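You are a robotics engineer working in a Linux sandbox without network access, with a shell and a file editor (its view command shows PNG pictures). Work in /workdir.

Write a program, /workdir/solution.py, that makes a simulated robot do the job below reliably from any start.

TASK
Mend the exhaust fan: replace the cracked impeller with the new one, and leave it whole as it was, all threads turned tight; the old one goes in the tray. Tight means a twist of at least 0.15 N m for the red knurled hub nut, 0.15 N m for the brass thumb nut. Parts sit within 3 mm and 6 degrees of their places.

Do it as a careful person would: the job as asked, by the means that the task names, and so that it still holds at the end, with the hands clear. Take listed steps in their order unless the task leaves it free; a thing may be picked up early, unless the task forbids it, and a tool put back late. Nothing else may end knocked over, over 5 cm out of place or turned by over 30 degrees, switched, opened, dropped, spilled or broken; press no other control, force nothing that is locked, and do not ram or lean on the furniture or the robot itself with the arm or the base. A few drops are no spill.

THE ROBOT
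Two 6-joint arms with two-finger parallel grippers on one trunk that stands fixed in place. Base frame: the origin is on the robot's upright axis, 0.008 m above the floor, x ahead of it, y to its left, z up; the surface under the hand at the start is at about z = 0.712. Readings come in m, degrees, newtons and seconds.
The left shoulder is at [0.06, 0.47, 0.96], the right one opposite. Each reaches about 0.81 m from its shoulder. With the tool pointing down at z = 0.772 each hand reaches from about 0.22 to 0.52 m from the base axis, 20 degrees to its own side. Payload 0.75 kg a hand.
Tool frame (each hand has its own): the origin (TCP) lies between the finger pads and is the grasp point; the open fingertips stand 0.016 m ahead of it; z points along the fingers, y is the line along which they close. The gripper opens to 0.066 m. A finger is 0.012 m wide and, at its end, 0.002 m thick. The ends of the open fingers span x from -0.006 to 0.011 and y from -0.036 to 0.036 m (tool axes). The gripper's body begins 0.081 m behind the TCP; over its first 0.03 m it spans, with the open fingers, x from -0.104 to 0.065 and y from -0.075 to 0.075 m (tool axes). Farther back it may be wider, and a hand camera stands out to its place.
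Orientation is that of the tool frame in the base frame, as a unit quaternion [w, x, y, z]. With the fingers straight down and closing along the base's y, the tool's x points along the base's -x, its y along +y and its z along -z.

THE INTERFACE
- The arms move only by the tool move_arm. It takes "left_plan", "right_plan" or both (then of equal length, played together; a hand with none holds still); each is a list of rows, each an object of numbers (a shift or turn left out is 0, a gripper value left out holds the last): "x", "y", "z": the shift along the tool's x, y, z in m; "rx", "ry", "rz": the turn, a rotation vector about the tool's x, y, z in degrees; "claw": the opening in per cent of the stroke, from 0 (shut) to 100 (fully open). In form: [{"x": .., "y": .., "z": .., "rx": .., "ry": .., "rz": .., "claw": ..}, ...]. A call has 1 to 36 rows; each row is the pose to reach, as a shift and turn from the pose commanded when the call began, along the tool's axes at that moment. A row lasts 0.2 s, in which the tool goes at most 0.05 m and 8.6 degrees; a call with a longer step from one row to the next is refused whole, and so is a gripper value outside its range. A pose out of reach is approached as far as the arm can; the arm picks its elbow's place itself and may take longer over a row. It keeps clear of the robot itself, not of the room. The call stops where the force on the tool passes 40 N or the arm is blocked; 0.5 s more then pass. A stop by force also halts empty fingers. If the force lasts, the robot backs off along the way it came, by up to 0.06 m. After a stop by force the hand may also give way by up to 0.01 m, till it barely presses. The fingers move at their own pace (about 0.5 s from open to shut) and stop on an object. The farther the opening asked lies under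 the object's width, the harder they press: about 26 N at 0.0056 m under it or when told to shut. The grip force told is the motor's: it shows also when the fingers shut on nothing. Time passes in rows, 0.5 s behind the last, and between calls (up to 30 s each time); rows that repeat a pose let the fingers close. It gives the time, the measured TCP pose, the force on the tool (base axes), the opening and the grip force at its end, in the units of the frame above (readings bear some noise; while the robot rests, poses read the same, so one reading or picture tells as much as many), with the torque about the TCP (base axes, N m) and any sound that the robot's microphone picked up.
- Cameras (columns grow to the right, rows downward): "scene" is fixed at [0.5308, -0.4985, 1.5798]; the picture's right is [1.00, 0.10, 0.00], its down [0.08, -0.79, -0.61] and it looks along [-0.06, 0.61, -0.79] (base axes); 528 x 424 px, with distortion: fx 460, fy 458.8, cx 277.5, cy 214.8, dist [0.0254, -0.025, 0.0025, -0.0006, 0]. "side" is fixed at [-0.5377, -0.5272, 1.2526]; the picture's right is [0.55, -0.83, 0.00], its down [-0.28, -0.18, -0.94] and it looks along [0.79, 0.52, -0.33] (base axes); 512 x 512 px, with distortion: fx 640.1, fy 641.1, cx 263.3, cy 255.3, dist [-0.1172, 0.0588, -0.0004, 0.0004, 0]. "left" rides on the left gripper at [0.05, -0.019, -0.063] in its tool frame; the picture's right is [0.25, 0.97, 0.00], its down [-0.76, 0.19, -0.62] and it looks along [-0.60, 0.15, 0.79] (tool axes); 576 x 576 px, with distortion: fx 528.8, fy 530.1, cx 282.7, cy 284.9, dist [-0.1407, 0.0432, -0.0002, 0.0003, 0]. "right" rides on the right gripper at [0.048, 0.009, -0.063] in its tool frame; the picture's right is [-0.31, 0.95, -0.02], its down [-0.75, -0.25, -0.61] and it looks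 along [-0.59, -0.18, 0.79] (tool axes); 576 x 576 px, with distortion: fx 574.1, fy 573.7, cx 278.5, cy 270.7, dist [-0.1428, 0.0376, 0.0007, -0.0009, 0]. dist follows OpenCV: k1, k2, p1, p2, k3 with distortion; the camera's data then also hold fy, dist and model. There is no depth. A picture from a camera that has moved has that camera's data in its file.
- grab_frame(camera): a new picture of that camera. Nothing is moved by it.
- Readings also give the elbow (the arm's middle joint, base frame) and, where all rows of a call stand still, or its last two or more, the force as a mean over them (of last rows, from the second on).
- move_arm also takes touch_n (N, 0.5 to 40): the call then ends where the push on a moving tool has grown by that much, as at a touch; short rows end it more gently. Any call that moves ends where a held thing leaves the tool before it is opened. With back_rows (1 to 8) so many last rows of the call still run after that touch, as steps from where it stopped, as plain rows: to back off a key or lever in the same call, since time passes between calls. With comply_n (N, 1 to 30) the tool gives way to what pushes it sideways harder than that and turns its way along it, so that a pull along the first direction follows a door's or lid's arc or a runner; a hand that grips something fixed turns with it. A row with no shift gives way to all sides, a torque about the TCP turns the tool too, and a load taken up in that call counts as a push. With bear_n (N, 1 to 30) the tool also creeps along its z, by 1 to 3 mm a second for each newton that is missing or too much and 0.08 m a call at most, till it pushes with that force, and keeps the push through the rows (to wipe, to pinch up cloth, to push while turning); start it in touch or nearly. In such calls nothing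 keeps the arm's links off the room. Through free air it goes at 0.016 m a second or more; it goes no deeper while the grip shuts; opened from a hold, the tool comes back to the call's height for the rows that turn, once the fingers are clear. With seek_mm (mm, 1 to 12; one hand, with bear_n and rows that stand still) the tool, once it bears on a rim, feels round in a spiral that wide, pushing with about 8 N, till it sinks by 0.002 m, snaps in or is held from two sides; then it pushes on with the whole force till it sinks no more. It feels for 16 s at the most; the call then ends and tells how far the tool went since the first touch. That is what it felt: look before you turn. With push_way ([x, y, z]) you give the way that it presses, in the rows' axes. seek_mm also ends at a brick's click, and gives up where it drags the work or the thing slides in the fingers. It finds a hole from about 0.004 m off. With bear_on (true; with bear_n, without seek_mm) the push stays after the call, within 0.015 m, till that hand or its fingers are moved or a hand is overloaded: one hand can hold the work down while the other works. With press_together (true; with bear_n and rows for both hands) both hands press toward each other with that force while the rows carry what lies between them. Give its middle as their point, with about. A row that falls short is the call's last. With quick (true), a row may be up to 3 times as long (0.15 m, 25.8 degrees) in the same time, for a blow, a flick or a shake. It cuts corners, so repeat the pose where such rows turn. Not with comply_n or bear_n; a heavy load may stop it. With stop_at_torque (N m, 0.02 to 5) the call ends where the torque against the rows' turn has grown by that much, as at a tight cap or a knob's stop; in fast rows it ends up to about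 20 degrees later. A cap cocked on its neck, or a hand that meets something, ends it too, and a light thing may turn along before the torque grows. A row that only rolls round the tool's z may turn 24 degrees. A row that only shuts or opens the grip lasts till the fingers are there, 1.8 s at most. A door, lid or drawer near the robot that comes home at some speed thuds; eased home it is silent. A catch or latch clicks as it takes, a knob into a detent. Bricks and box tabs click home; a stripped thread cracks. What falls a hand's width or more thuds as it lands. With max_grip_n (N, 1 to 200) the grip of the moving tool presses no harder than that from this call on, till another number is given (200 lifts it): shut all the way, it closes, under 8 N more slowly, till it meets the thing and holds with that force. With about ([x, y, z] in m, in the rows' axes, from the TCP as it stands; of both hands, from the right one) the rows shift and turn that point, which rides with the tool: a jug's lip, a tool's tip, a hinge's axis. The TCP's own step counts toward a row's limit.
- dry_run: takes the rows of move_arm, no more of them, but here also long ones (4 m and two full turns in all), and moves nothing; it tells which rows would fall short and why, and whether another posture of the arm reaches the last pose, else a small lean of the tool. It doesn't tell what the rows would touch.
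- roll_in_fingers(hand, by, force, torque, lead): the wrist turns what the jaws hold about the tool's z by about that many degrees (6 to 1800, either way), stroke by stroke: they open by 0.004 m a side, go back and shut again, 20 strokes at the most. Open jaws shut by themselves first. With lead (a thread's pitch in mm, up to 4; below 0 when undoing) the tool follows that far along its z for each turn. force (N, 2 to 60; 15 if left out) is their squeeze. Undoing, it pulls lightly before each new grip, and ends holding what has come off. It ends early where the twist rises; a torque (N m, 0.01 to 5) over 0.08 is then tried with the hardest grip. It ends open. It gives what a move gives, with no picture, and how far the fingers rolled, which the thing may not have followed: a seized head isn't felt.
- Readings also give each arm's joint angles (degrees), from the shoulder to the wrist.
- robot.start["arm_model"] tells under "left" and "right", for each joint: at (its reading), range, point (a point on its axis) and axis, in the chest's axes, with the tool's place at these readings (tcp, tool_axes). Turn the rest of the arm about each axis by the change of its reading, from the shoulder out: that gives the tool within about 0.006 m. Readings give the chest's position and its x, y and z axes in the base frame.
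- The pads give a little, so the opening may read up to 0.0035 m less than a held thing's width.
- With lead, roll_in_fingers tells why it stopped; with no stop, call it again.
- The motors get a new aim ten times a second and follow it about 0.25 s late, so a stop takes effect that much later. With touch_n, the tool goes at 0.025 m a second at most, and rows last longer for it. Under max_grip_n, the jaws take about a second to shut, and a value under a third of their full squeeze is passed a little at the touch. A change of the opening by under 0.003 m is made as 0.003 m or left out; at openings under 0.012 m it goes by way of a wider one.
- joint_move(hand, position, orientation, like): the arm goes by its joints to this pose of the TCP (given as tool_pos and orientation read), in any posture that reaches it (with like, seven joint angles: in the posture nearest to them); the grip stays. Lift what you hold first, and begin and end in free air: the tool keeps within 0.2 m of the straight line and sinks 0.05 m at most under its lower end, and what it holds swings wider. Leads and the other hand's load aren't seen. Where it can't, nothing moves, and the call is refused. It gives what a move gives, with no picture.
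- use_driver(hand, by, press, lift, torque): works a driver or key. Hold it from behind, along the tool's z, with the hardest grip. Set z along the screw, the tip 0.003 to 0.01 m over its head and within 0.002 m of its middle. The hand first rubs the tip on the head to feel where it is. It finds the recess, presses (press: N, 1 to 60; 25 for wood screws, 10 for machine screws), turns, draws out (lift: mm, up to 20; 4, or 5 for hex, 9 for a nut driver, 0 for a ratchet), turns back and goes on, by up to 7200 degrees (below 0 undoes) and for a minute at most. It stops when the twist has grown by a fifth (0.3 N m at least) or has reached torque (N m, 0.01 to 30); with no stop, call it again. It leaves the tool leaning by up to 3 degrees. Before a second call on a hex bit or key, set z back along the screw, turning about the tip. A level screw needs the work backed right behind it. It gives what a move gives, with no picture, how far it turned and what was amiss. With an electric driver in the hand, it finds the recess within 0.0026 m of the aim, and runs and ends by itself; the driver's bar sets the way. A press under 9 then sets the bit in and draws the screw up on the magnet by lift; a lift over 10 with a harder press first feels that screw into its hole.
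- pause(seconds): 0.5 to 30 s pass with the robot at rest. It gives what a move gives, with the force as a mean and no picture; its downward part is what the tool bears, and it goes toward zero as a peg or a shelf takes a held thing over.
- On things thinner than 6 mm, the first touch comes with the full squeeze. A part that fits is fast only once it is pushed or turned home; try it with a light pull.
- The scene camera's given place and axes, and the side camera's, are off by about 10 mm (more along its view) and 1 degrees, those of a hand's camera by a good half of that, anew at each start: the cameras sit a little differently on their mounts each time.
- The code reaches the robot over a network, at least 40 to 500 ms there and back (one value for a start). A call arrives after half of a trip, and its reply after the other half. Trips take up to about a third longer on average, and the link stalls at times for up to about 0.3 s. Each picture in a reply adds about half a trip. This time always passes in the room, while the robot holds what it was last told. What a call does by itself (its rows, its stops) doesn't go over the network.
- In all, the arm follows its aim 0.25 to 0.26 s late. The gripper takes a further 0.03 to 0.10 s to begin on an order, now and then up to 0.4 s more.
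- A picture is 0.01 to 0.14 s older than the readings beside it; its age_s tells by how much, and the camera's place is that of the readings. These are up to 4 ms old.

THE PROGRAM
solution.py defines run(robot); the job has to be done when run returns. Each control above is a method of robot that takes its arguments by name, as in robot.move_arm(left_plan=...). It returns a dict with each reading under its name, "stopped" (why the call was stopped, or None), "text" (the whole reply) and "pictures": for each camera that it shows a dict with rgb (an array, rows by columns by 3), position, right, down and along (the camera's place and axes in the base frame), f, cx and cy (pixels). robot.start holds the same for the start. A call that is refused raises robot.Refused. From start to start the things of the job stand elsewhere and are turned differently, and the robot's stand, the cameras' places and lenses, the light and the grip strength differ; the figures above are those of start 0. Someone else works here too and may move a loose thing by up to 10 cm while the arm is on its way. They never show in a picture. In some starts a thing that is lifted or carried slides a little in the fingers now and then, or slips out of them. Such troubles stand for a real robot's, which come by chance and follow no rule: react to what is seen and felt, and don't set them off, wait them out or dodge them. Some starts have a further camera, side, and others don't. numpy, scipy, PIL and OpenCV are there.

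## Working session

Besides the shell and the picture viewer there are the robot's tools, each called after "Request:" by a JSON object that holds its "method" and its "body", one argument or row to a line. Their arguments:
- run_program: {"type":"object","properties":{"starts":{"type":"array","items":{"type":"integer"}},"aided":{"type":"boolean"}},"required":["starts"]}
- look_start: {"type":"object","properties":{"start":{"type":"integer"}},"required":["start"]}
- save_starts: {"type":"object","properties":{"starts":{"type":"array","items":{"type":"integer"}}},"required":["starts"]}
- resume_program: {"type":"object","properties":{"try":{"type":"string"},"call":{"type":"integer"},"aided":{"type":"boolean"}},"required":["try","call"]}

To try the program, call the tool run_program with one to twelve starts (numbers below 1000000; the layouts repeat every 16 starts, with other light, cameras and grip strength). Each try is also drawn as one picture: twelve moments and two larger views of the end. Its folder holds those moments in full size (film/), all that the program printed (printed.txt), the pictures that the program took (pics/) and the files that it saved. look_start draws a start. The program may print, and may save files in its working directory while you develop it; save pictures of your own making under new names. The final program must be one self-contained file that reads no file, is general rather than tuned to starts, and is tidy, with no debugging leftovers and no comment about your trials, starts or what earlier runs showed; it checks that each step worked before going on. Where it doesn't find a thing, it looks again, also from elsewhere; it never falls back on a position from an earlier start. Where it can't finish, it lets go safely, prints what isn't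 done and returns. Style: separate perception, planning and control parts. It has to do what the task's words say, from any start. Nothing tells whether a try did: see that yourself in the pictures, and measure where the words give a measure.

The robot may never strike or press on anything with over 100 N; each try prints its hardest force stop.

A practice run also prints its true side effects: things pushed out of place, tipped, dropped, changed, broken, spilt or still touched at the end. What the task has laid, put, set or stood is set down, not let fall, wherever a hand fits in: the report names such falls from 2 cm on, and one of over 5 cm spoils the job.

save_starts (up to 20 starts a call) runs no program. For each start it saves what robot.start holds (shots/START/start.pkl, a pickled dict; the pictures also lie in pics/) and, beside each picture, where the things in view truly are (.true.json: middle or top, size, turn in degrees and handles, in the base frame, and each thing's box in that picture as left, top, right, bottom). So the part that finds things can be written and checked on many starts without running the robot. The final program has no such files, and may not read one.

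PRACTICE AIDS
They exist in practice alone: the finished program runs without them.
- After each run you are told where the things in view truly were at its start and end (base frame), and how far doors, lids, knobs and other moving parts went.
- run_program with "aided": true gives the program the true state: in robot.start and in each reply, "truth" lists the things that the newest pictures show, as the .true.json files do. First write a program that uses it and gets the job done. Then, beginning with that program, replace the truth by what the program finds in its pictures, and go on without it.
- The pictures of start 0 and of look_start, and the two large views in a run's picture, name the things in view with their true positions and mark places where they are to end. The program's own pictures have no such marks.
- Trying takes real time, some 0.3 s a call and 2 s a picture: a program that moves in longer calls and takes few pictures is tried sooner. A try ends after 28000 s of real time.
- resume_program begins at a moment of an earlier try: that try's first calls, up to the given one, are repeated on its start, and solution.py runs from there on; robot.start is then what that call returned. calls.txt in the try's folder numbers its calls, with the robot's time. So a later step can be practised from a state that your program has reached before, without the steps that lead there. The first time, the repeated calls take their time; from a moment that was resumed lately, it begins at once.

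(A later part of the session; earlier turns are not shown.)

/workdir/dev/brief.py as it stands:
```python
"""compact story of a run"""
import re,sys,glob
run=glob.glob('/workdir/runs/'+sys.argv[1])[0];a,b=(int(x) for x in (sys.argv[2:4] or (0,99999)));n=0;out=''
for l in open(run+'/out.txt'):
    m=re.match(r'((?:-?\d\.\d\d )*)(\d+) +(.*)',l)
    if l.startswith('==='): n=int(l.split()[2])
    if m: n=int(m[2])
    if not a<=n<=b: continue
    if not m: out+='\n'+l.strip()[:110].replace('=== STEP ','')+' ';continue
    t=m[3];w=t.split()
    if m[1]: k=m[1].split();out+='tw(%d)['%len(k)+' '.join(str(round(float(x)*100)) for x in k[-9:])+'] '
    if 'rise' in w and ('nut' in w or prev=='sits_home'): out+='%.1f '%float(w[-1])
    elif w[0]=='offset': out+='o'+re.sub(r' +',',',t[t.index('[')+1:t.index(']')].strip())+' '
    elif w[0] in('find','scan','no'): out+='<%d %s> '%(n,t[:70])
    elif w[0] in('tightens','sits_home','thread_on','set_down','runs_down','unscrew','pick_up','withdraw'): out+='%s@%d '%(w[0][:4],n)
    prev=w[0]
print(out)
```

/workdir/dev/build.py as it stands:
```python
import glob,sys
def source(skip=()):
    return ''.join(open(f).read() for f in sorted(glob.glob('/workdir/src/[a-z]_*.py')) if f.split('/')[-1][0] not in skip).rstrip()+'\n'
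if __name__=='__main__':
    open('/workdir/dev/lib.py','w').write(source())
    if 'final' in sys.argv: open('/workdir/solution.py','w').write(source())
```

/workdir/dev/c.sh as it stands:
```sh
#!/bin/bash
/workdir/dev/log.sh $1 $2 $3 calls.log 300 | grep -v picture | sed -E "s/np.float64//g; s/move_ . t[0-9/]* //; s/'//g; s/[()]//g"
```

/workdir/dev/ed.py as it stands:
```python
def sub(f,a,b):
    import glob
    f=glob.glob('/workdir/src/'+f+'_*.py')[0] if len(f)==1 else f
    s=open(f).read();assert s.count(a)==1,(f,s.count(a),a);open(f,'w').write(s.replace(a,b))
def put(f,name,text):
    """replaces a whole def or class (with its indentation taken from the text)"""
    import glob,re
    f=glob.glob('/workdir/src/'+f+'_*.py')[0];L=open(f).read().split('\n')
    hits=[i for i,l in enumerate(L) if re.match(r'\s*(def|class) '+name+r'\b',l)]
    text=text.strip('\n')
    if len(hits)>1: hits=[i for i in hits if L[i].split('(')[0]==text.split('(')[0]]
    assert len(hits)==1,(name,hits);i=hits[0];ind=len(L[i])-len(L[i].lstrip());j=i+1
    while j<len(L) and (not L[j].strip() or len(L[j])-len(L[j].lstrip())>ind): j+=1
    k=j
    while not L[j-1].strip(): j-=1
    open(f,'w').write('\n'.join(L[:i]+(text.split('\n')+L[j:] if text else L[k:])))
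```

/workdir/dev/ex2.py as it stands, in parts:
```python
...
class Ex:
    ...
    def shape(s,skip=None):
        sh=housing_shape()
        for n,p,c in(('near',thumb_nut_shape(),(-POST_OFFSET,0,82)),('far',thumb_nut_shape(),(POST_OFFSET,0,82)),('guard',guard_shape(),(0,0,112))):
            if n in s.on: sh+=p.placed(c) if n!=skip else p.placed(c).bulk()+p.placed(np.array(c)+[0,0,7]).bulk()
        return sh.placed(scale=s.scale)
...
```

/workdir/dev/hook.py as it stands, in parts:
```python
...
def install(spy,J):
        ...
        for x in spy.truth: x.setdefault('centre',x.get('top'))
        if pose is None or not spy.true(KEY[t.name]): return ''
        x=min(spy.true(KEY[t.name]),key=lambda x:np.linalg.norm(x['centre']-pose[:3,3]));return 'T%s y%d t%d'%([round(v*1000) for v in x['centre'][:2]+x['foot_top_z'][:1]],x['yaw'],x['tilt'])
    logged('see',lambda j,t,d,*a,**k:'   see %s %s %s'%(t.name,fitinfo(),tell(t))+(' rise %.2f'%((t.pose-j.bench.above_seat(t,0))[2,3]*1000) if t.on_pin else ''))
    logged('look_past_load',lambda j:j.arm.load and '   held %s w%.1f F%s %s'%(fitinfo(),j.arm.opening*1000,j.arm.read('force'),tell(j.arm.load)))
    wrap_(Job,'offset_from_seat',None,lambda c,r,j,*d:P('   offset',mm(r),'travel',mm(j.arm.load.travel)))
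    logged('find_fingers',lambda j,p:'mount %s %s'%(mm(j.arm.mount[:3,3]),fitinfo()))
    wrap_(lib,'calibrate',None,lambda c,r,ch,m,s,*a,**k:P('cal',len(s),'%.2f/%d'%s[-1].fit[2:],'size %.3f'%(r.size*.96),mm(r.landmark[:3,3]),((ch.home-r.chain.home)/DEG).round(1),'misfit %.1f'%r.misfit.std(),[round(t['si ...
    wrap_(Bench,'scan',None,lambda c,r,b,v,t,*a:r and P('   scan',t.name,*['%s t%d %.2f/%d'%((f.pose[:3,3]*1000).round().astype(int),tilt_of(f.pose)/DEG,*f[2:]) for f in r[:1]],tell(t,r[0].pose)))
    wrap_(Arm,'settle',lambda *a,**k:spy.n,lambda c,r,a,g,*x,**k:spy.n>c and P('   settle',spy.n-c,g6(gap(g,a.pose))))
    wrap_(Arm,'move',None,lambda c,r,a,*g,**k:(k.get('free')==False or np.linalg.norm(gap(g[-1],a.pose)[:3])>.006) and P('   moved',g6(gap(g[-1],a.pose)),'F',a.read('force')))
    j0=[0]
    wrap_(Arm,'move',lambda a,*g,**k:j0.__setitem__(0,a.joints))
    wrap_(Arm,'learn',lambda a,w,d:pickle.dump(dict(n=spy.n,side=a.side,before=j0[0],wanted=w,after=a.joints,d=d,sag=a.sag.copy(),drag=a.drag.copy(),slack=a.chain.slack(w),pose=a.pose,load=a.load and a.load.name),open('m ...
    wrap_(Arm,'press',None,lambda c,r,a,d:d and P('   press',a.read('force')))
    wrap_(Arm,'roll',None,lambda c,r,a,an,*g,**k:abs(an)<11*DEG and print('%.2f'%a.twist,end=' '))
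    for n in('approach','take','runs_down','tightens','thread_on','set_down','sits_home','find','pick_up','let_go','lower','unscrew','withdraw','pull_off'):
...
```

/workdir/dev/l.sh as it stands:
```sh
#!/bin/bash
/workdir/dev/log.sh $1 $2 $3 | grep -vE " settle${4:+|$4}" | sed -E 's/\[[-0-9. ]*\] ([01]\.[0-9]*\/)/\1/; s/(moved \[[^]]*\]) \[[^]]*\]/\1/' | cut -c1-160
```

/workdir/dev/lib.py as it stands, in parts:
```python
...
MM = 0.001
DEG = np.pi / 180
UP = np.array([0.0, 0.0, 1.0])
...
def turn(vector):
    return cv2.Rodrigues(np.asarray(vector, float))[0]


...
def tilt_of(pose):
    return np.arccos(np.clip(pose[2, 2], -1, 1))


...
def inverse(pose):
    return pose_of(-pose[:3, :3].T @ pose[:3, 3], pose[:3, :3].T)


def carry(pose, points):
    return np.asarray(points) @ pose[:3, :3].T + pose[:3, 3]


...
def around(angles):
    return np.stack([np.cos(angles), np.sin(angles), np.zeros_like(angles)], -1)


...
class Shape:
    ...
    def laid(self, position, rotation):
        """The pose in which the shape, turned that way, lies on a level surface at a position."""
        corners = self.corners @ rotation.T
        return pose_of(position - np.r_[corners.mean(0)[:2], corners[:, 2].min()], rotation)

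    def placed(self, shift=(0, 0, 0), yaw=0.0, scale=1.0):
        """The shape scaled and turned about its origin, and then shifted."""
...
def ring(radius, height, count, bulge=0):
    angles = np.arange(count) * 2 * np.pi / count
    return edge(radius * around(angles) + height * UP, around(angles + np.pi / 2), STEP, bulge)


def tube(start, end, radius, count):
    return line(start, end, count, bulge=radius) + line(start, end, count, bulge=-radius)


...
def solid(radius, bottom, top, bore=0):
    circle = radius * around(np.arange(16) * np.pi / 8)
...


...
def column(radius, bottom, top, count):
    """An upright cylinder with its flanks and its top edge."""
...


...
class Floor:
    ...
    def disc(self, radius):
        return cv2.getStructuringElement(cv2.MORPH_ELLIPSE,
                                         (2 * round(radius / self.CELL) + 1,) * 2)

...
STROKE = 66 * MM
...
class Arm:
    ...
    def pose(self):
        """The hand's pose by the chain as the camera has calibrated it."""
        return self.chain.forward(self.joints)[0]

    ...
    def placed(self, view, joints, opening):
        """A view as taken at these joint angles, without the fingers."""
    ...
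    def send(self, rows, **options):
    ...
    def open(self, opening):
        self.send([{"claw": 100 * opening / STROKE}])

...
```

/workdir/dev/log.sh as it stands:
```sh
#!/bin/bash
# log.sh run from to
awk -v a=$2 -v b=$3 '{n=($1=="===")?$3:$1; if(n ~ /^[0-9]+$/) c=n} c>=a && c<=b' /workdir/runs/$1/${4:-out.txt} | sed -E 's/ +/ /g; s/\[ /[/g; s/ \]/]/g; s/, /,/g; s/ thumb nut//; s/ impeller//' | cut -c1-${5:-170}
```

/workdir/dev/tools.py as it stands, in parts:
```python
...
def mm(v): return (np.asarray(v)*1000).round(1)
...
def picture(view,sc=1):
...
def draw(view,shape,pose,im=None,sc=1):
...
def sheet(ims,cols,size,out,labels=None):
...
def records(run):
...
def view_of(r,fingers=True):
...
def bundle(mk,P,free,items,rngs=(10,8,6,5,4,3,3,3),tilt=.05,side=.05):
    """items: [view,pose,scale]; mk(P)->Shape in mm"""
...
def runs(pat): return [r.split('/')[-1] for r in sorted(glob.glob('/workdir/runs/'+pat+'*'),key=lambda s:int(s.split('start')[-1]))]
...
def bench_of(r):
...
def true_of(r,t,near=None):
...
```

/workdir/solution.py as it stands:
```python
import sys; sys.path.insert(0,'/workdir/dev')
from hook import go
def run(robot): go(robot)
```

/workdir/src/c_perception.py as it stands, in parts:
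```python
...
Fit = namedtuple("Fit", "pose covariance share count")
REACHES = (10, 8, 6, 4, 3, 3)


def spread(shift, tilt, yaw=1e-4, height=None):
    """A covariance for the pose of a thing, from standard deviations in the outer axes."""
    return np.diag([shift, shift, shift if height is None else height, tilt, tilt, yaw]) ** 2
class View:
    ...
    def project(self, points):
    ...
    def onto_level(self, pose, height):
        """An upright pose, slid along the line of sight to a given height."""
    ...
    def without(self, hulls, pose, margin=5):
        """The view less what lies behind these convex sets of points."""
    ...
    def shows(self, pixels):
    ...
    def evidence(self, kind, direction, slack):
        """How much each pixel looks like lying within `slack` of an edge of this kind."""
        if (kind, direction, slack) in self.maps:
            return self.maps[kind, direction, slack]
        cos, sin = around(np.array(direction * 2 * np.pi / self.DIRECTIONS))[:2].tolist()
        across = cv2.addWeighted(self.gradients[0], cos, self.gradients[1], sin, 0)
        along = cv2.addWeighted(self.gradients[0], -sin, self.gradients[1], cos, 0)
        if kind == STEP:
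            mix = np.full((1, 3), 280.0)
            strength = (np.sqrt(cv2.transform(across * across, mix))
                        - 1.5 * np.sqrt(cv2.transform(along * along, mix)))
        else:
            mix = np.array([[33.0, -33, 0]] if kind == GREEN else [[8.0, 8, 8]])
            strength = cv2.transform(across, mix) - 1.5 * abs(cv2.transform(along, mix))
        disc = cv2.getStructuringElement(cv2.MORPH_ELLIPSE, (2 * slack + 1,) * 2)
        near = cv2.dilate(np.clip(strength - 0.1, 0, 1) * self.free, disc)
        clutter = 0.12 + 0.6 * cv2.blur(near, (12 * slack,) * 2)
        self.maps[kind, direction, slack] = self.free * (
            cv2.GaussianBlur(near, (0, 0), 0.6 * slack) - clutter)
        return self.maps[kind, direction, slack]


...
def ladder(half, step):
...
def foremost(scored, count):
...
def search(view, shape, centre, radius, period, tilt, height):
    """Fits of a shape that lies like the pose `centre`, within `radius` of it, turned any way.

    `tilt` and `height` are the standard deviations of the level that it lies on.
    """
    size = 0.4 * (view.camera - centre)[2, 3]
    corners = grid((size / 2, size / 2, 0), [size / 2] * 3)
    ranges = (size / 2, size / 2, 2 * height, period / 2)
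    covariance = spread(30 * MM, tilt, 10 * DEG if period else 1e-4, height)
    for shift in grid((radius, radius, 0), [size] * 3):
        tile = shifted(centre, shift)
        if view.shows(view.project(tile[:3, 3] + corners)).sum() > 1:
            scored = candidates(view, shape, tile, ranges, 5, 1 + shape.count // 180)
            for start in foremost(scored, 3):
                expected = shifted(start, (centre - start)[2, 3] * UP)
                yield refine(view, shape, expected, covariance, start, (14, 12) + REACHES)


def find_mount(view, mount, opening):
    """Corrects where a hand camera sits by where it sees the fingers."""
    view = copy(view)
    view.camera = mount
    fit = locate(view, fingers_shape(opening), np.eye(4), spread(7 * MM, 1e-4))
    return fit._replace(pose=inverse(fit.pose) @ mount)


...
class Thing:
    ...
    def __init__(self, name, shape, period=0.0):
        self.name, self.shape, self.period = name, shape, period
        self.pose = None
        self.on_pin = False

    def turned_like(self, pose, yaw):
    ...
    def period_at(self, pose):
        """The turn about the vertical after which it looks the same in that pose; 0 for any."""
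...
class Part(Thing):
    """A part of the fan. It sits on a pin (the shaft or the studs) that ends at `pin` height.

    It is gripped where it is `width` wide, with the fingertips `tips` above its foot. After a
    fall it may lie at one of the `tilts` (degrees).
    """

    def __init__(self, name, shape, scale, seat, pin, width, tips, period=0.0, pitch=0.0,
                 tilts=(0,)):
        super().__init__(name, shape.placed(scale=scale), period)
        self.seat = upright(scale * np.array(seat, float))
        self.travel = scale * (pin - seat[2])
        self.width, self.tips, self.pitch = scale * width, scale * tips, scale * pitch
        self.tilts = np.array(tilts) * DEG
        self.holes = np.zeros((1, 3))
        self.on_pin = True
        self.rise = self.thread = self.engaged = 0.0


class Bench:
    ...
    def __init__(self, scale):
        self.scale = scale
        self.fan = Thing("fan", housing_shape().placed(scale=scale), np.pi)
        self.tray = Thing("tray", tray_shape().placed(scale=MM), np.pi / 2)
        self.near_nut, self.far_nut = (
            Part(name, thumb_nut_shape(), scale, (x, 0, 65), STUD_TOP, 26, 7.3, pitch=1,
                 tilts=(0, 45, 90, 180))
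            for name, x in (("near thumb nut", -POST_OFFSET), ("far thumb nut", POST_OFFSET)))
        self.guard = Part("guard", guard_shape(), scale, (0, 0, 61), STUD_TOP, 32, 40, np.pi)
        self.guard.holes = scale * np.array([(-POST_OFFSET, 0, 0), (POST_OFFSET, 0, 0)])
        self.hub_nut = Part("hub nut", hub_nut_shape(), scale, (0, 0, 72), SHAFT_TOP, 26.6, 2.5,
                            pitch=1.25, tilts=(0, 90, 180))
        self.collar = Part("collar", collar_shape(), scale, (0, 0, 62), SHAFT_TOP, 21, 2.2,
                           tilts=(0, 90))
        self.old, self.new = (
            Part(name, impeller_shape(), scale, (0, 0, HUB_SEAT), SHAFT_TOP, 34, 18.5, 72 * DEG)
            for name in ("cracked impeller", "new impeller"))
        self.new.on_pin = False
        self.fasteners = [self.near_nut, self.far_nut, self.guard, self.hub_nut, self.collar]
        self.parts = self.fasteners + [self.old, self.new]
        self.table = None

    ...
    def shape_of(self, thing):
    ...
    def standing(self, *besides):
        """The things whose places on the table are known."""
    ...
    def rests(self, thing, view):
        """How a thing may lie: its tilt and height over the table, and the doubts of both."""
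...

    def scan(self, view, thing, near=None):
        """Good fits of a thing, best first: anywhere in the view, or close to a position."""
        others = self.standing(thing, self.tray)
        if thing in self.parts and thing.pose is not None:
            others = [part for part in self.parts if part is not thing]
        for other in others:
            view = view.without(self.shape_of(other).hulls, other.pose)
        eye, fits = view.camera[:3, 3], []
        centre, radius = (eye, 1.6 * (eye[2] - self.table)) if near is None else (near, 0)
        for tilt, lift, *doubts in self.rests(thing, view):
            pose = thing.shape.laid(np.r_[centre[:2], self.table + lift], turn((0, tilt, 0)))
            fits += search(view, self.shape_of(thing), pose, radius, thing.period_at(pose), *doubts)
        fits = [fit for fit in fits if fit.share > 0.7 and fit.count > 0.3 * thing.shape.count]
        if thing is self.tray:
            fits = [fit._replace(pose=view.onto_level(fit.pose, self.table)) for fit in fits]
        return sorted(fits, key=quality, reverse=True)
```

```bash
cd /workdir && dev/l.sh 032_start41 704 723 | head -40; dev/l.sh 032_start41 724 724 | head -4; echo; dev/l.sh 032_start101 385 425 | head -50; dev/c.sh 032_start101 405 411
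```

```text
=== STEP 704 fit the near (1651s)
705 grip near l [-29. 0.]
705 pick_up l near -29 0
705 approach l near -29 0
708 see near [0.5 0.4 0.2] 0.96/74 T[412,284,722] y87 t0
710 see near [-0. -0.3 -0.1] 0.89/68 T[412,284,722] y87 t0
712 see near [-0.1 0.4 -0.5] 0.87/67 T[412,284,722] y87 t0
712 take l near -29 0
714 thread_on l near
Setback: stopped in row 5 (left hand): the held thing left the tool; the commanded pose is now the measured one.
715 withdraw l
715 let_go l
719 moved [3.4 -1.6 7.6] F [2.4 -0.6 0.5]
720 find l near
722 scan near [660 385 737] t95 0.81/72 T[407,302,717] y14 t90
724 scan near [660 383 734] t91 0.78/69 T[407,302,717] y14 t90
724 grip near l None
724 grip near l None
724 grip near r None

385 moved [-0.9 -0.2 3.] F [-2.3 -0.4 0.7]
385 let_go l
389 see new [-0.7 -0.5 0.] 0.82/103 T[595,577,711] y27 t0
390 grip new l [12. 0.]
390 pick_up l new 12 0
390 approach l new 12 0
392 see new [-0.2 0.1 0.] 0.86/120 T[595,577,711] y27 t0
394 see new [0. 0.3 -0.9] 0.85/116 T[595,577,711] y27 t0
396 see new [0.9 -0.1 0.9] 0.91/106 T[595,577,711] y27 t0
396 take l new 12 0
401 thread_on l new
403 held [-0. -0.1 -0.] 0.85/79 w30.5 F[-2.5 0.5 -2.] T[475,265,810] y-21 t0
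403 see fan [0.2 -0.3 0.] 0.93/76 T[469,266,711] y-93 t0
403 offset [2.3 68.4] travel 47.6
405 held [0.1 -0. -0.] 0.89/83 w30.5 F[4.5 -2.3 -0.7] T[472,264,797] y-21 t0
405 see fan [0.2 0.1 0.1] 0.91/52 T[469,266,711] y-93 t0
405 offset [0.4 54.7] travel 47.6
407 press [-2.4 1.2 0.4]
408 moved [1. -0.4 0.6] F [3.7 -2.5 0.3]
409 held [-0.9 0.3 0.2] 0.88/82 w30.4 F[3.7 -2.5 0.3] T[473,264,784] y-20 t2
409 see fan [-0.2 0. -0.1] 0.96/47 T[469,266,711] y-93 t0
409 offset [0.4 43.5] travel 47.6
409 lower l [468.8 267.9 776.6]
Setback: stopped in row 19 (left hand): the force on the tool passed its limit at 48 N (the readings are from after the stop); the commanded pose is now the mea
410 withdraw l
411 moved [-0.7 -1.4 7.4] F [-3.3 1.1 -2.1]
412 set_down l [588. 580.5 712.9]
415 held [-7.7 -1.8 9.4] 0.81/63 w29.5 F[-6.4 -1.1 -0.9] T[589,577,724] y35 t7
415 lower l [595.4 581. 737.9]
416 moved [3.1 -0.8 3.] F [0.8 -0.4 5.2]
416 let_go l
420 see new [-0.3 -0.1 0.2] 0.84/103 T[599,577,711] y30 t0
421 grip new l [14. 0.]
421 pick_up l new 14 0
421 approach l new 14 0
423 see new [0.6 0.2 -0.1] 0.88/122 T[599,577,711] y30 t0
425 see new [0. 0.2 -0.1] 0.84/112 T[599,577,711] y30 t0
406 6 {x: -1.1,z: 3.8} [473.5 261.1 829.3] j7 -12.5 F [2.7,-1.5,0.1] Tz 0.02 w 30.5 17.7 
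407 5 {x: 5.6,z: 16.5,ry: 2.2} [472.4 261.7 822.2] j7 -12.5 F [-2.4,1.2,0.4] Tz -0.06 w 30.5 16.8 
408 7 {x: -3.5,z: -7.2,ry: -1.7} [473.1 261.4 820.3] j7 -12.3 F [3.7,-2.5,0.3] Tz 0.0 w 30.4 17.2 
410 24 {x: 2.6,z: 46.8,ry: -2.0} [477.4 258.1 803.2] j7 -13.0 F [-0.3,0.3,6.5] Tz 0.0 w 29.7 17.4 [stops so far: 1,the hardest at 48 N,stopped in row 19 left hand: the force on the tool passed its limit at 48 N the readings are from after the stop; the commanded pose i
411 12 {x: -11.0,z: -81.6,ry: -1.8} [476.4 256.2 881.] j7 -12.8 F [-3.3,1.1,-2.1] Tz 0.03 w 29.5 17.4 [stops so far: 1,the hardest at 48 N]
```

```bash
cd /workdir/dev && cat > t42.py <<'EOF'
"""scan in one picture: run:n:partindex"""
from tools import *
ims=[]
for a in sys.argv[1:]:
    run,n,k=a.split(':');r=[r for r in records(run) if r['n']==int(n)][0];b,_,_=bench_of(r);t=(b.parts+[b.fan,b.tray])[int(k)];v=view_of(r);t0=time.time()
    fs=b.scan(v,t);x=true_of(r,t);print(n,'true',x and (x['centre'],x['yaw'],x['tilt'],x['foot_top_z']),round(time.time()-t0))
    im=picture(v)
    for f in fs[:4]: print('  ',mm(f.pose[:3,3]),round(tilt_of(f.pose)/DEG),'%.2f/%d'%f[2:]);draw(v,b.shape_of(t),f.pose,im)
    ims.append(im)
sheet(ims,min(len(ims),2),608,'a.png')
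EOF
python t42.py 032_start41:722:0 032_start41:724:0
```

```text
722 true ([0.407, 0.302, 0.734], 14.0, 90, [0.717, 0.75]) 3
   [660.2 384.9 737.1] 96 0.81/72
   [566.8 209.8 728.7] 41 0.76/66
   [258.8 278.4 738. ] 92 0.74/67
   [654.9 395.5 737.6] 96 0.74/67
724 true ([0.407, 0.302, 0.734], 14.0, 90, [0.717, 0.75]) 3
   [753.5 449.9 730.8] 50 0.80/71
   [715.4 462.2 728.2] 50 0.75/67
   [760.3 448.2 730.7] 50 0.74/66
   [664.7 381.8 736.9] 92 0.74/66
```

View /workdir/v/a.png

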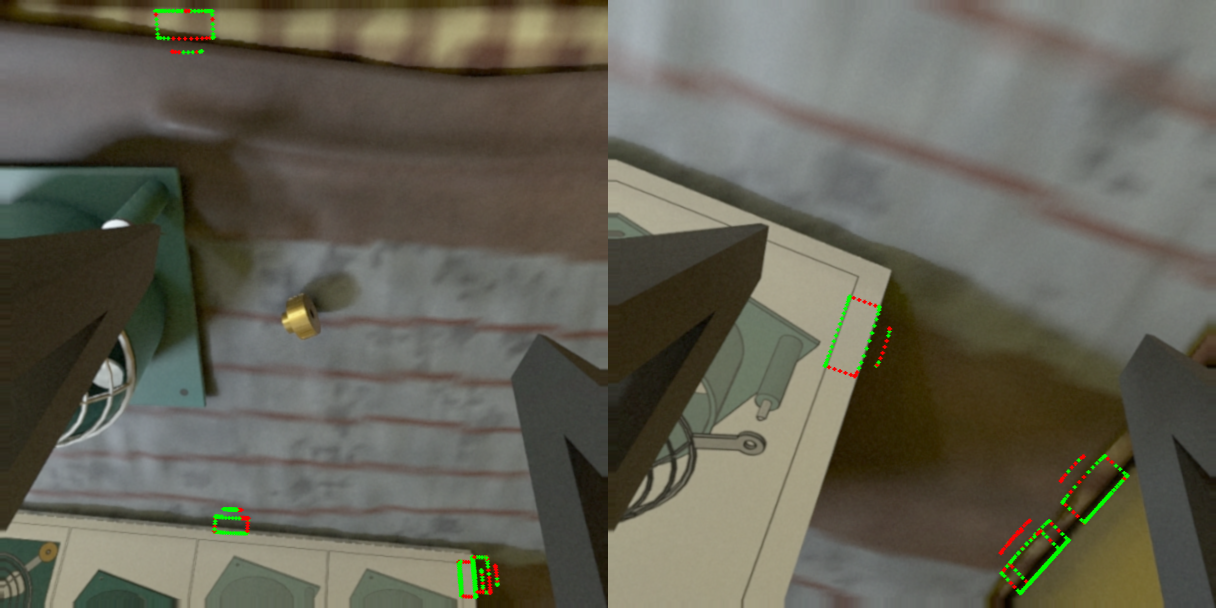

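```bash
cd /workdir/dev && cat > t43.py <<'EOF'
from tools import *
out=[]
for run in runs('02[2-8]')+runs('03[2-9]'):
    if not os.path.exists(f'/workdir/runs/{run}/views.pkl'): continue
    for r in records(run):
        for t in r['truth']:
            if any(k in t['name'] for k in('nut','collar')) and t.get('tilt',0)>25 and r.get('state'):
                v=view_of(r);u=v.project(np.array([t['centre']]))
                if v.shows(u)[0]: out.append((run,r['n'],t['name'].split()[-2],t['tilt'],cv2.getRectSubPix(picture(v),(200,200),tuple(u[0].tolist()))))
print([o[:4] for o in out])
sheet([o[4] for o in out[:24]],6,200,'a.png',['%s:%d t%d'%(o[0][:3]+o[0][9:],o[1],o[3]) for o in out])
EOF
python t43.py; cd ..; for s in 34:121:165 34:640:690 109:345:400 109:700:740; do IFS=: read a b c <<< $s; python dev/brief.py 032_start$a $b $c | cut -c1-420; done
```

```text
[('023_start0', 508, 'hub', 86), ('023_start0', 514, 'hub', 86), ('023_start0', 516, 'hub', 86), ('023_start0', 519, 'hub', 86), ('023_start0', 521, 'hub', 86), ('023_start0', 523, 'hub', 86), ('023_start0', 532, 'hub', 86), ('023_start0', 534, 'hub', 86), ('023_start0', 537, 'hub', 86), ('023_start0', 539, 'hub', 86), ('023_start0', 541, 'hub', 86), ('023_start0', 550, 'hub', 86), ('023_start0', 552, 'hub', 86), ('023_start0', 555, 'hub', 86), ('023_start0', 557, 'hub', 86), ('023_start0', 559, 'hub', 86), ('023_start0', 568, 'hub', 86), ('023_start0', 570, 'hub', 86), ('023_start0', 573, 'hub', 86), ('023_start0', 575, 'hub', 86), ('023_start0', 577, 'hub', 86), ('022_start3', 700, 'hub', 33), ('022_start3', 707, 'hub', 33), ('022_start3', 713, 'hub', 33), ('032_start34', 653, 'thumb', 90), ('032_start34', 655, 'thumb', 90), ('032_start34', 658, 'thumb', 90), ('032_start34', 660, 'thumb', 90), ('032_start34',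 662, 'thumb', 90), ('032_start41', 722, 'thumb', 90), ('032_start109', 712, 'thumb', 90), ('032_start109', 714, 'thumb', 90), ('032_start109', 717, 'thumb', 90), ('032_start109', 719, 'thumb', 90), ('032_start109', 721, 'thumb', 90)]

Setback: stopped in row 6 (left hand): the held thing left the tool; the commanded pose is now the measured on with@123 5.2 4.8 unsc@132 4.6 5.5 6.2 6.1 o2.1,16.2 set_@159 
thre@645 
Setback: stopped in row 5 (left hand): the held thing left the tool; the commanded pose is now the measured on with@646 <651 find l far thumb nut> <653 scan far thumb nut [509 349 743] t88 0.95/84 T[513, 355, 721] y164 t90> <655 scan far thumb nut [510 350 743] t89 0.71/62 T[513, 355, 721] y164 t90> pick@656 set_@665 <666 no reach [492.1 472.5 753.4] 0> <667 no reach [492.1 472.5 753.4] 0> <676 scan far thumb nut [49

Setback: the hub nut is not where it was. with@349 <354 find l hub nut> 7.1 6.7 unsc@363 6.6 
Setback: stopped in row 4 (left hand): the held thing left the tool; the commanded pose is now the measured on with@373 7.0 6.8 unsc@382 6.4 6.4 
thre@704 
Setback: stopped in row 6 (left hand): the held thing left the tool; the commanded pose is now the measured on with@705 <710 find l far thumb nut> <712 scan far thumb nut [394 428 730] t88 0.91/80 T[391, 438, 712] y-9 t90> <714 scan far thumb nut [395 429 730] t90 0.81/71 T[391, 438, 712] y-9 t90> pick@715 set_@723 <724 no reach [391.4 556.  741. ] 15> <725 no reach [391.4 556.  741. ] 15> <734 scan far thumb nut [39
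```

View /workdir/v/a.png

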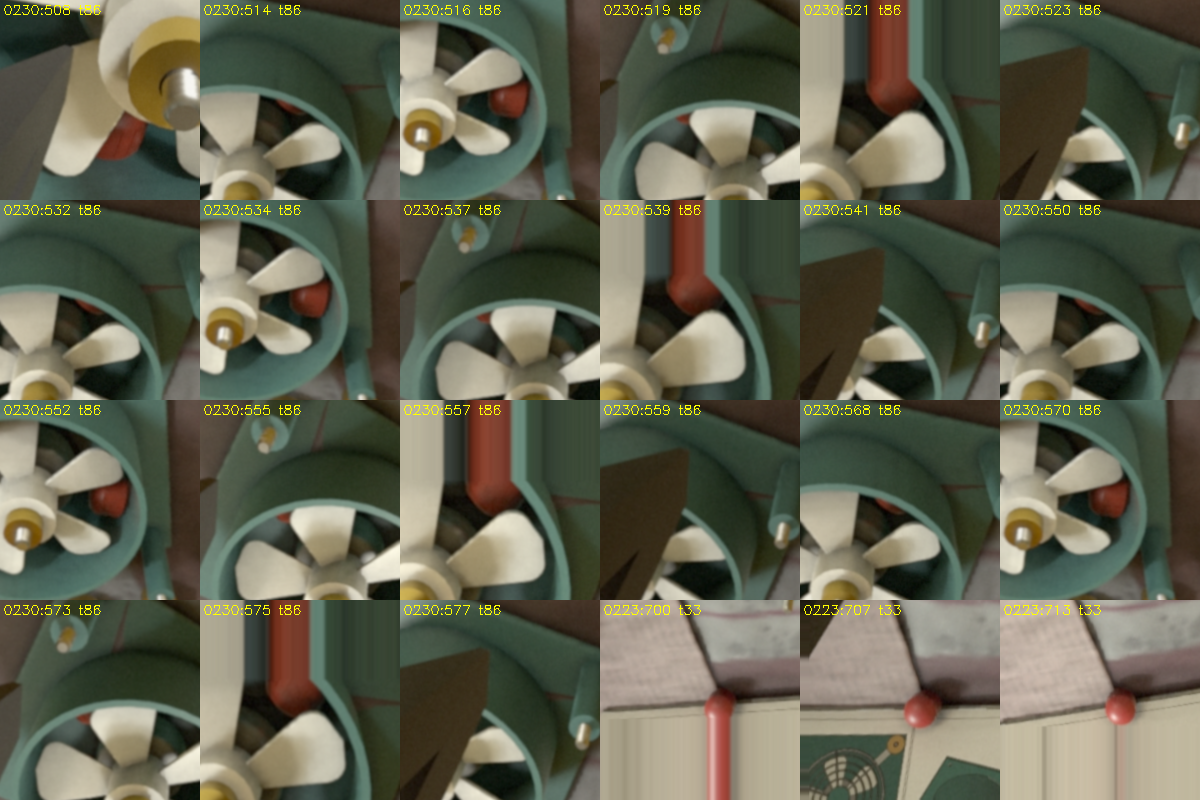

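```bash
cd /workdir/dev && cat > t44.py <<'EOF'
from tools import *
out=[]
for run in runs('028')+runs('032'):
    best=[]
    for r in records(run):
        s=r['state']
        if s and not s['things']['cracked impeller'][1] and not s['things']['new impeller'][1] and not s['load']:
            F=s['things']['fan'][0];cam=r['pose']@r['mount'];d=cam[:3,3]-F[:3,3];l=carry(inverse(cam),F[:3,3])
            if abs(l[:2]/l[2]).max()<.42: best.append((np.hypot(*d[:2])/d[2],r))
    for q,r in sorted(best,key=lambda b:b[0])[:2]:
        v=view_of(r);u=v.project(r['state']['things']['fan'][0][None,:3,3]+.02*UP)
        out.append((q,run[4:]+':%d'%r['n'],cv2.getRectSubPix(picture(v),(300,300),tuple(u[0].tolist()))))
out.sort(key=lambda o:o[0]);print([o[:2] for o in out])
sheet([o[2] for o in out[:6]],3,400,'a.png',[o[1] for o in out])
EOF
python t44.py
```

```text
[(np.float64(0.5292258175289205), 'start31:324'), (np.float64(0.5309125645275999), 'start43:322'), (np.float64(0.532041004324884), 'start31:236'), (np.float64(0.5346567861192978), 'start43:227'), (np.float64(0.535238753487305), 'start24:325'), (np.float64(0.5385808171204071), 'start42:327'), (np.float64(0.5396417632121975), 'start24:226'), (np.float64(0.5403952910831245), 'start101:227'), (np.float64(0.5408525192420089), 'start42:231'), (np.float64(0.5471968340230419), 'start101:327'), (np.float64(0.5474335342198168), 'start34:368'), (np.float64(0.5474992168135114), 'start38:342'), (np.float64(0.5533125455686093), 'start41:325'), (np.float64(0.553705677180639), 'start34:272'), (np.float64(0.5543608536093568), 'start38:253'), (np.float64(0.5588205979817641), 'start41:237'), (np.float64(0.5614209355748754), 'start23:330'), (np.float64(0.5630740070872968), 'start23:235'), (np.float64(0.5707003076495222), 'start16:250'), (np.float64(0.5724441993473504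), 'start35:227'), (np.float64(0.5731165038230528), 'start46:329'), (np.float64(0.5734541737830108), 'start46:229'), (np.float64(0.5740448412015136), 'start109:282'), (np.float64(0.5740773867224815), 'start109:440'), (np.float64(0.5768664536689969), 'start16:351'), (np.float64(0.5793802377724345), 'start36:290'), (np.float64(0.5796947245655747), 'start35:327'), (np.float64(0.5831530990423783), 'start44:236'), (np.float64(0.5847616512072402), 'start44:329'), (np.float64(0.5848515448474886), 'start36:391'), (np.float64(0.5952861662796514), 'start33:333'), (np.float64(0.5962353011720722), 'start33:233')]
```

View /workdir/v/a.png

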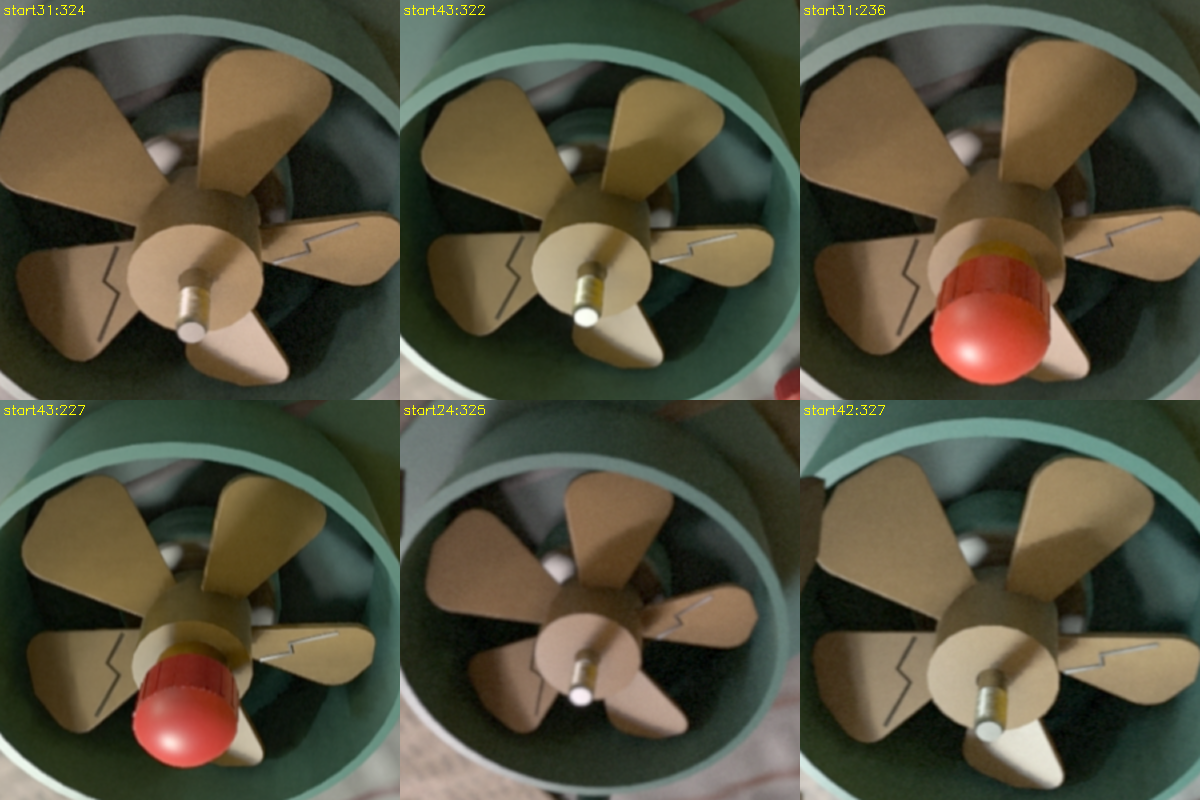

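```bash
cd /workdir/dev && cat > t45.py <<'EOF'
from tools import *
def mk(P):
    neck = solid(P['n'], 0, P['h']) + ring(P['n'], P['z'], 20) + ring(3.23, P['z'], 12)+tube(UP*0,UP*P['h'],P['n'],2)
    return column(P['r'], P['h'], 16.9, 40) + ring(3.23, 16.9, 12) + ring(P['r2'], P['h'], 30) + neck
P=dict(n=8,h=6,r=12.88,r2=13,z=0);items=[]
for run,ns in(('032_start34',(658,660,662)),('032_start109',(717,719,721))):
    R=records(run)
    for r,nx in zip(R,R[1:]):
        if r['n'] in ns[:2]: items.append([view_of(r),nx['state']['things']['far thumb nut'][0],r['state']['scale']])
P=bundle(mk,P,['n','h','r2','z'],items)
ims=[]
for v,T,s in items:
    u=v.project(carry(T,[[0,0,.008]]))[0]*2;ims+=[cv2.getRectSubPix(draw(v,mk(P).placed(scale=s),T,sc=2),(400,400),tuple(u.tolist()))]
sheet(ims,4,320,'a.png')
EOF
python t45.py
```

```text
med 0.18 n=6.82(0.08) h=5.80(4.47) r2=12.65(4.47) z=-0.07(0.09)
```

View /workdir/v/a.png

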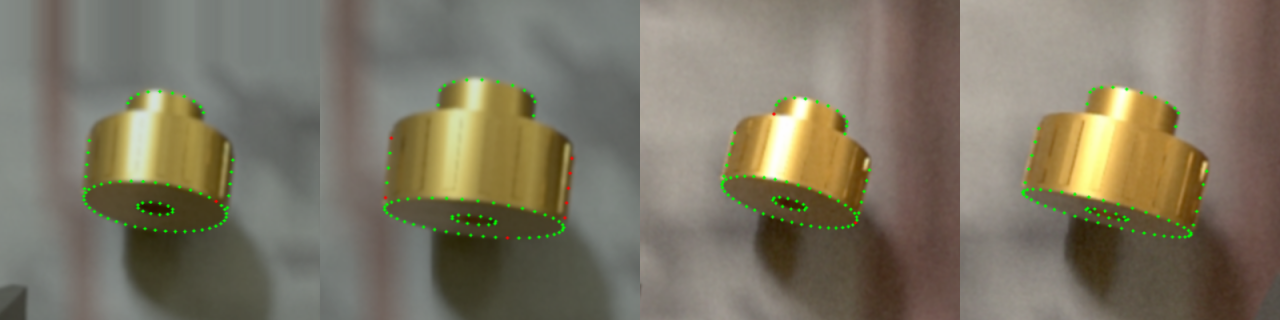

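```bash
cd /workdir && cat > /tmp/e.py <<'EOF'
import sys;sys.path.insert(0,'dev')
from ed import *
sub('c','''def find_mount(''','''def disc(radius):
    return cv2.getStructuringElement(cv2.MORPH_ELLIPSE, (2 * round(radius) + 1,) * 2)


def patches(view, tint, radius, height):
    """Where on a level a patch of that radius has more of a tint than what is round it."""
    steps = ladder(1.6 * (view.camera[2, 3] - height), radius / 5)
    points = np.stack(np.meshgrid(*view.camera[:2, 3:] + steps, height), -1)[:, :, 0]
    pixels = np.float32(view.project(points))
    tone = cv2.remap(np.log(view.rgb + 25) @ np.float32(tint), pixels, None, cv2.INTER_LINEAR,
                     borderMode=cv2.BORDER_REPLICATE)
    excess = cv2.morphologyEx(cv2.blur(tone, (3, 3)), cv2.MORPH_TOPHAT, disc(10))
    excess = cv2.GaussianBlur(excess * view.shows(pixels), (0, 0), 2.5)
    peaks = (excess == cv2.dilate(excess, disc(7))) & (excess > 0.16)
    return points[peaks][np.argsort(-excess[peaks])], -np.sort(-excess[peaks])


def find_mount(''')
sub('c','''        disc = cv2.getStructuringElement(cv2.MORPH_ELLIPSE, (2 * slack + 1,) * 2)
        near = cv2.dilate(np.clip(strength - 0.1, 0, 1) * self.free, disc)''','''        near = cv2.dilate(np.clip(strength - 0.1, 0, 1) * self.free, disc(slack))''')
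sub('d','''        return cv2.getStructuringElement(cv2.MORPH_ELLIPSE,
                                         (2 * round(radius / self.CELL) + 1,) * 2)''','''        return disc(radius / self.CELL)''')
sub('e','''        self.send([{"claw": 100 * opening / STROKE}])''','''        self.send([{"claw": 100 * min(opening / STROKE, 1)}])''')
EOF
python /tmp/e.py; python dev/build.py; cd dev; cat > t46.py <<'EOF'
from tools import *
S={}
for run in runs('028')+runs('032'):
    for r in records(run):
        if not r['state'] or r['state']['load']: continue
        b,_,_=bench_of(r)
        if r['pose'][2,3]-b.table<.065 or b.new.pose is None: continue
        v=None
        for t in(b.near_nut,b.far_nut,b.hub_nut,b.collar):
            if t.on_pin or t.pose[2,3]>b.table+.03: continue
            x=true_of(r,t)
            if not x or np.linalg.norm(x['centre'][:2]-t.pose[:2,3])>.035: continue
            c=np.array(x['centre']);l=carry(inverse(r['pose']@r['mount']),c)
            if l[2]<0 or abs(l[:2]/l[2]).max()>.5 or (r['opening']<.06 and r['n']%4): continue
            v=v or view_of(r);w=v
            for o in b.parts+[b.fan]:
                if o is not t: w=w.without(o.shape.hulls,o.pose)
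            if not w.shows(w.project(c+.012*around(np.arange(6.)))).all() or np.linalg.norm((c-v.camera[:3,3])[:2])>1.5*(v.camera[2,3]-c[2]): continue
            w=v
            for o in b.parts:
                if o is not t: w=w.without(o.shape.hulls,o.pose)
            P,E=patches(w,(1,-.7,-.3) if t is b.hub_nut else (.6,.4,-1),t.shape.radius,b.table+.009)
            hit=np.linalg.norm((P-c)[:,:2],axis=1)<.024
            S.setdefault(t.name.split()[-2:][0],[]).append((E[hit][0] if hit.any() else 0,hit.argmax() if hit.any() else 99,(~hit).sum(),E[~hit].max(initial=0),run[9:]+':%d'%r['n']))
for k,L in S.items():
    A=np.array([l[:4] for l in L],float);print(k,len(L));print(np.percentile(A,[0,5,25,50,75,95,100],axis=0).T.round(2));print([(round(float(l[0]),2),int(l[1]),l[4]) for l in sorted(L)[:6]])
EOF
python t46.py
```

```text
thumb 57
[[ 0.48  0.53  0.63  0.67  0.87  1.06  1.14]
 [ 0.    0.    0.    0.    0.    0.    1.  ]
 [ 0.    1.    2.    4.    6.   10.   11.  ]
 [ 0.    0.18  0.29  0.32  0.44  0.61  0.72]]
[(0.48, 0, '41:596'), (0.5, 0, '16:720'), (0.53, 0, '16:400'), (0.53, 0, '44:692'), (0.53, 1, '34:653'), (0.54, 0, '44:438')]
hub 12
[[ 0.74  0.76  0.81  0.84  0.89  0.91  0.91]
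 [ 0.    0.    0.    0.    0.    0.    0.  ]
 [ 0.    0.    0.    0.    0.25  7.05 12.  ]
 [ 0.    0.    0.    0.    0.05  0.32  0.35]]
[(0.74, 0, '44:438'), (0.77, 0, '44:329'), (0.8, 0, '16:400'), (0.81, 0, '16:476'), (0.81, 0, '16:372'), (0.82, 0, '23:468')]
collar 11
[[0.41 0.46 0.52 0.58 0.62 0.65 0.66]
 [0.   0.   0.   0.   0.   0.   0.  ]
 [0.   0.   0.   0.   2.   4.5  6.  ]
 [0.   0.   0.   0.   0.25 0.31 0.34]]
[(0.41, 0, '42:327'), (0.51, 0, '16:448'), (0.52, 0, '42:424'), (0.53, 0, '38:420'), (0.56, 0, '23:330'), (0.58, 0, '23:332')]
```

```bash
cd /workdir && cat > /tmp/e.py <<'EOF'
import sys;sys.path.insert(0,'dev')
from ed import *
sub('c',"""(excess > 0.16)
    return points[peaks][np.argsort(-excess[peaks])], -np.sort(-excess[peaks])""","""(excess > 0.28)
    return foremost(zip(excess[peaks], points[peaks]), 4)""")
sub('c','''"""Where on a level a patch of that radius has more of a tint than what is round it."""''','''"""Where on a level a patch of that radius has most of a tint beyond its surroundings."""''')
sub('c',"    size = 0.4 * (view.camera - centre)[2, 3]\n","    size = min(0.4 * (view.camera - centre)[2, 3], 2 * radius)\n")
sub('c',"""        self.pose = None
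        self.on_pin = False
""","""        self.pose = self.tint = None
        self.on_pin = False
""")
sub('c',"""    fall it may lie at one of the `tilts` (degrees).""","""    fall it may lie at one of the `tilts` (degrees). Small parts are spotted by their `tint`.""")
sub('c',"""                 tilts=(0,)):""","""                 tilts=(0,), tint=None):""")
sub('c',"""        self.tilts = np.array(tilts) * DEG
""","""        self.tilts, self.tint = np.array(tilts) * DEG, tint
""")
sub('c',"tilts=(0, 45, 90, 180))","tilts=(0, 45, 90, 180), tint=BRASS)")
sub('c',"tilts=(0, 90, 180))","tilts=(0, 90, 180), tint=RED)")
sub('c',"tilts=(0, 90))","tilts=(0, 90), tint=BRASS)")
sub('c',"""REACHES = (10, 8, 6, 4, 3, 3)
""","""REACHES = (10, 8, 6, 4, 3, 3)

# Tints, as weights on the logarithms of red, green and blue.
BRASS, RED = (0.6, 0.4, -1), (1, -0.7, -0.3)
""")
put('c','scan','''
    def scan(self, view, thing, near=None):
        """Good fits of a thing, best first: anywhere in the view, or close to a position."""
        others = self.standing(thing, self.tray)
        if thing in self.parts and thing.pose is not None:
            others = [part for part in self.parts if part is not thing]
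        for other in others:
            view = view.without(self.shape_of(other).hulls, other.pose)
        eye, radius = view.camera[:3, 3], thing.shape.radius
        if thing.tint:
            return [fit for spot in patches(view, thing.tint, radius, self.table + 9 * MM)
                    if near is None or np.linalg.norm((spot - near)[:2]) < 40 * MM
                    for fit in self.fits_round(view, thing, spot, 0.7 * radius)[:1]]
        area = (eye, 1.6 * (eye[2] - self.table)) if near is None else (near, 50 * MM)
        return self.fits_round(view, thing, *area)

    def fits_round(self, view, thing, centre, radius):
        fits = []
        for tilt, lift, *doubts in self.rests(thing, view):
            pose = thing.shape.laid(np.r_[centre[:2], self.table + lift], turn((0, tilt, 0)))
            fits += search(view, self.shape_of(thing), pose, radius, thing.period_at(pose), *doubts)
        fits = [fit for fit in fits if fit.share > 0.7 and fit.count > 0.3 * thing.shape.count]
        if thing is self.tray:
            fits = [fit._replace(pose=view.onto_level(fit.pose, self.table)) for fit in fits]
        return sorted(fits, key=quality, reverse=True)
''')
EOF
python /tmp/e.py; python dev/build.py; cd dev; python t42.py 032_start41:722:0 032_start41:724:0 032_start34:653:1 032_start34:655:1 032_start109:712:1 032_start109:714:1
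```

```text
722 true ([0.407, 0.302, 0.734], 14.0, 90, [0.717, 0.75]) 1
   [587.3  38.2 738.1] 98 0.71/64
724 true ([0.407, 0.302, 0.734], 14.0, 90, [0.717, 0.75]) 0
653 true ([0.513, 0.355, 0.737], 164.0, 90, [0.721, 0.753]) 0
   [509.4 349.1 743. ] 88 0.95/84
655 true ([0.513, 0.355, 0.737], 164.0, 90, [0.721, 0.753]) 0
   [509.7 350.4 742.8] 90 0.74/64
712 true ([0.391, 0.438, 0.728], -9.0, 90, [0.712, 0.744]) 0
   [393.9 427.8 730.1] 89 0.91/79
714 true ([0.391, 0.438, 0.728], -9.0, 90, [0.712, 0.744]) 0
   [394.9 429.1 729.7] 90 0.82/72
```

```bash
cd /workdir/dev && cat > t47.py <<'EOF'
from tools import *
ims=[]
for a in sys.argv[1:]:
    run,n,k=a.split(':');r=[r for r in records(run) if r['n']==int(n)][0];b,_,_=bench_of(r);t=b.parts[int(k)];v=view_of(r);x=true_of(r,t)
    P=patches(v,t.tint,t.shape.radius,b.table+.009);s=min(P,key=lambda p:np.linalg.norm(p-x['centre']));print(mm(s),x['centre'],x['tilt'],mm(b.table));fs=[]
    for tilt,lift,*d in b.rests(t,v):
        pose=t.shape.laid(np.r_[s[:2],b.table],turn((0,tilt,0)));fs+=search(v,t.shape,pose,.7*t.shape.radius,t.period_at(pose),*d)
    fs.sort(key=quality,reverse=True);print(['t%d %.2f/%d'%(tilt_of(f.pose)/DEG,*f[2:]) for f in fs[:5]])
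    u=v.project(s[None])[0]*3;ims+=[cv2.getRectSubPix(draw(v,t.shape,fs[0].pose,sc=3),(330,330),tuple(u.tolist()))]
sheet(ims,4,330,'a.png')
EOF
python t47.py 032_start41:722:0 032_start34:655:1 032_start109:714:1 032_start109:712:1
```

```text
[408.7 297.5 734.8] [0.407, 0.302, 0.734] 90 725.8
['t43 0.62/56', 't41 0.53/48', 't94 0.51/45', 't90 0.49/43', 't94 0.48/43']
[514.6 361.  739. ] [0.513, 0.355, 0.737] 90 730.0
['t89 0.74/64', 't89 0.71/62', 't94 0.64/57', 't43 0.42/37', 't1 0.38/30']
[398.6 439.5 727.3] [0.391, 0.438, 0.728] 90 718.3
['t90 0.82/72', 't90 0.81/71', 't90 0.81/71', 't42 0.60/50', 't176 0.56/52']
[396.1 437.7 727.3] [0.391, 0.438, 0.728] 90 718.3
['t88 0.91/79', 't43 0.60/53', 't44 0.61/48', 't44 0.59/47', 't0 0.58/46']
```

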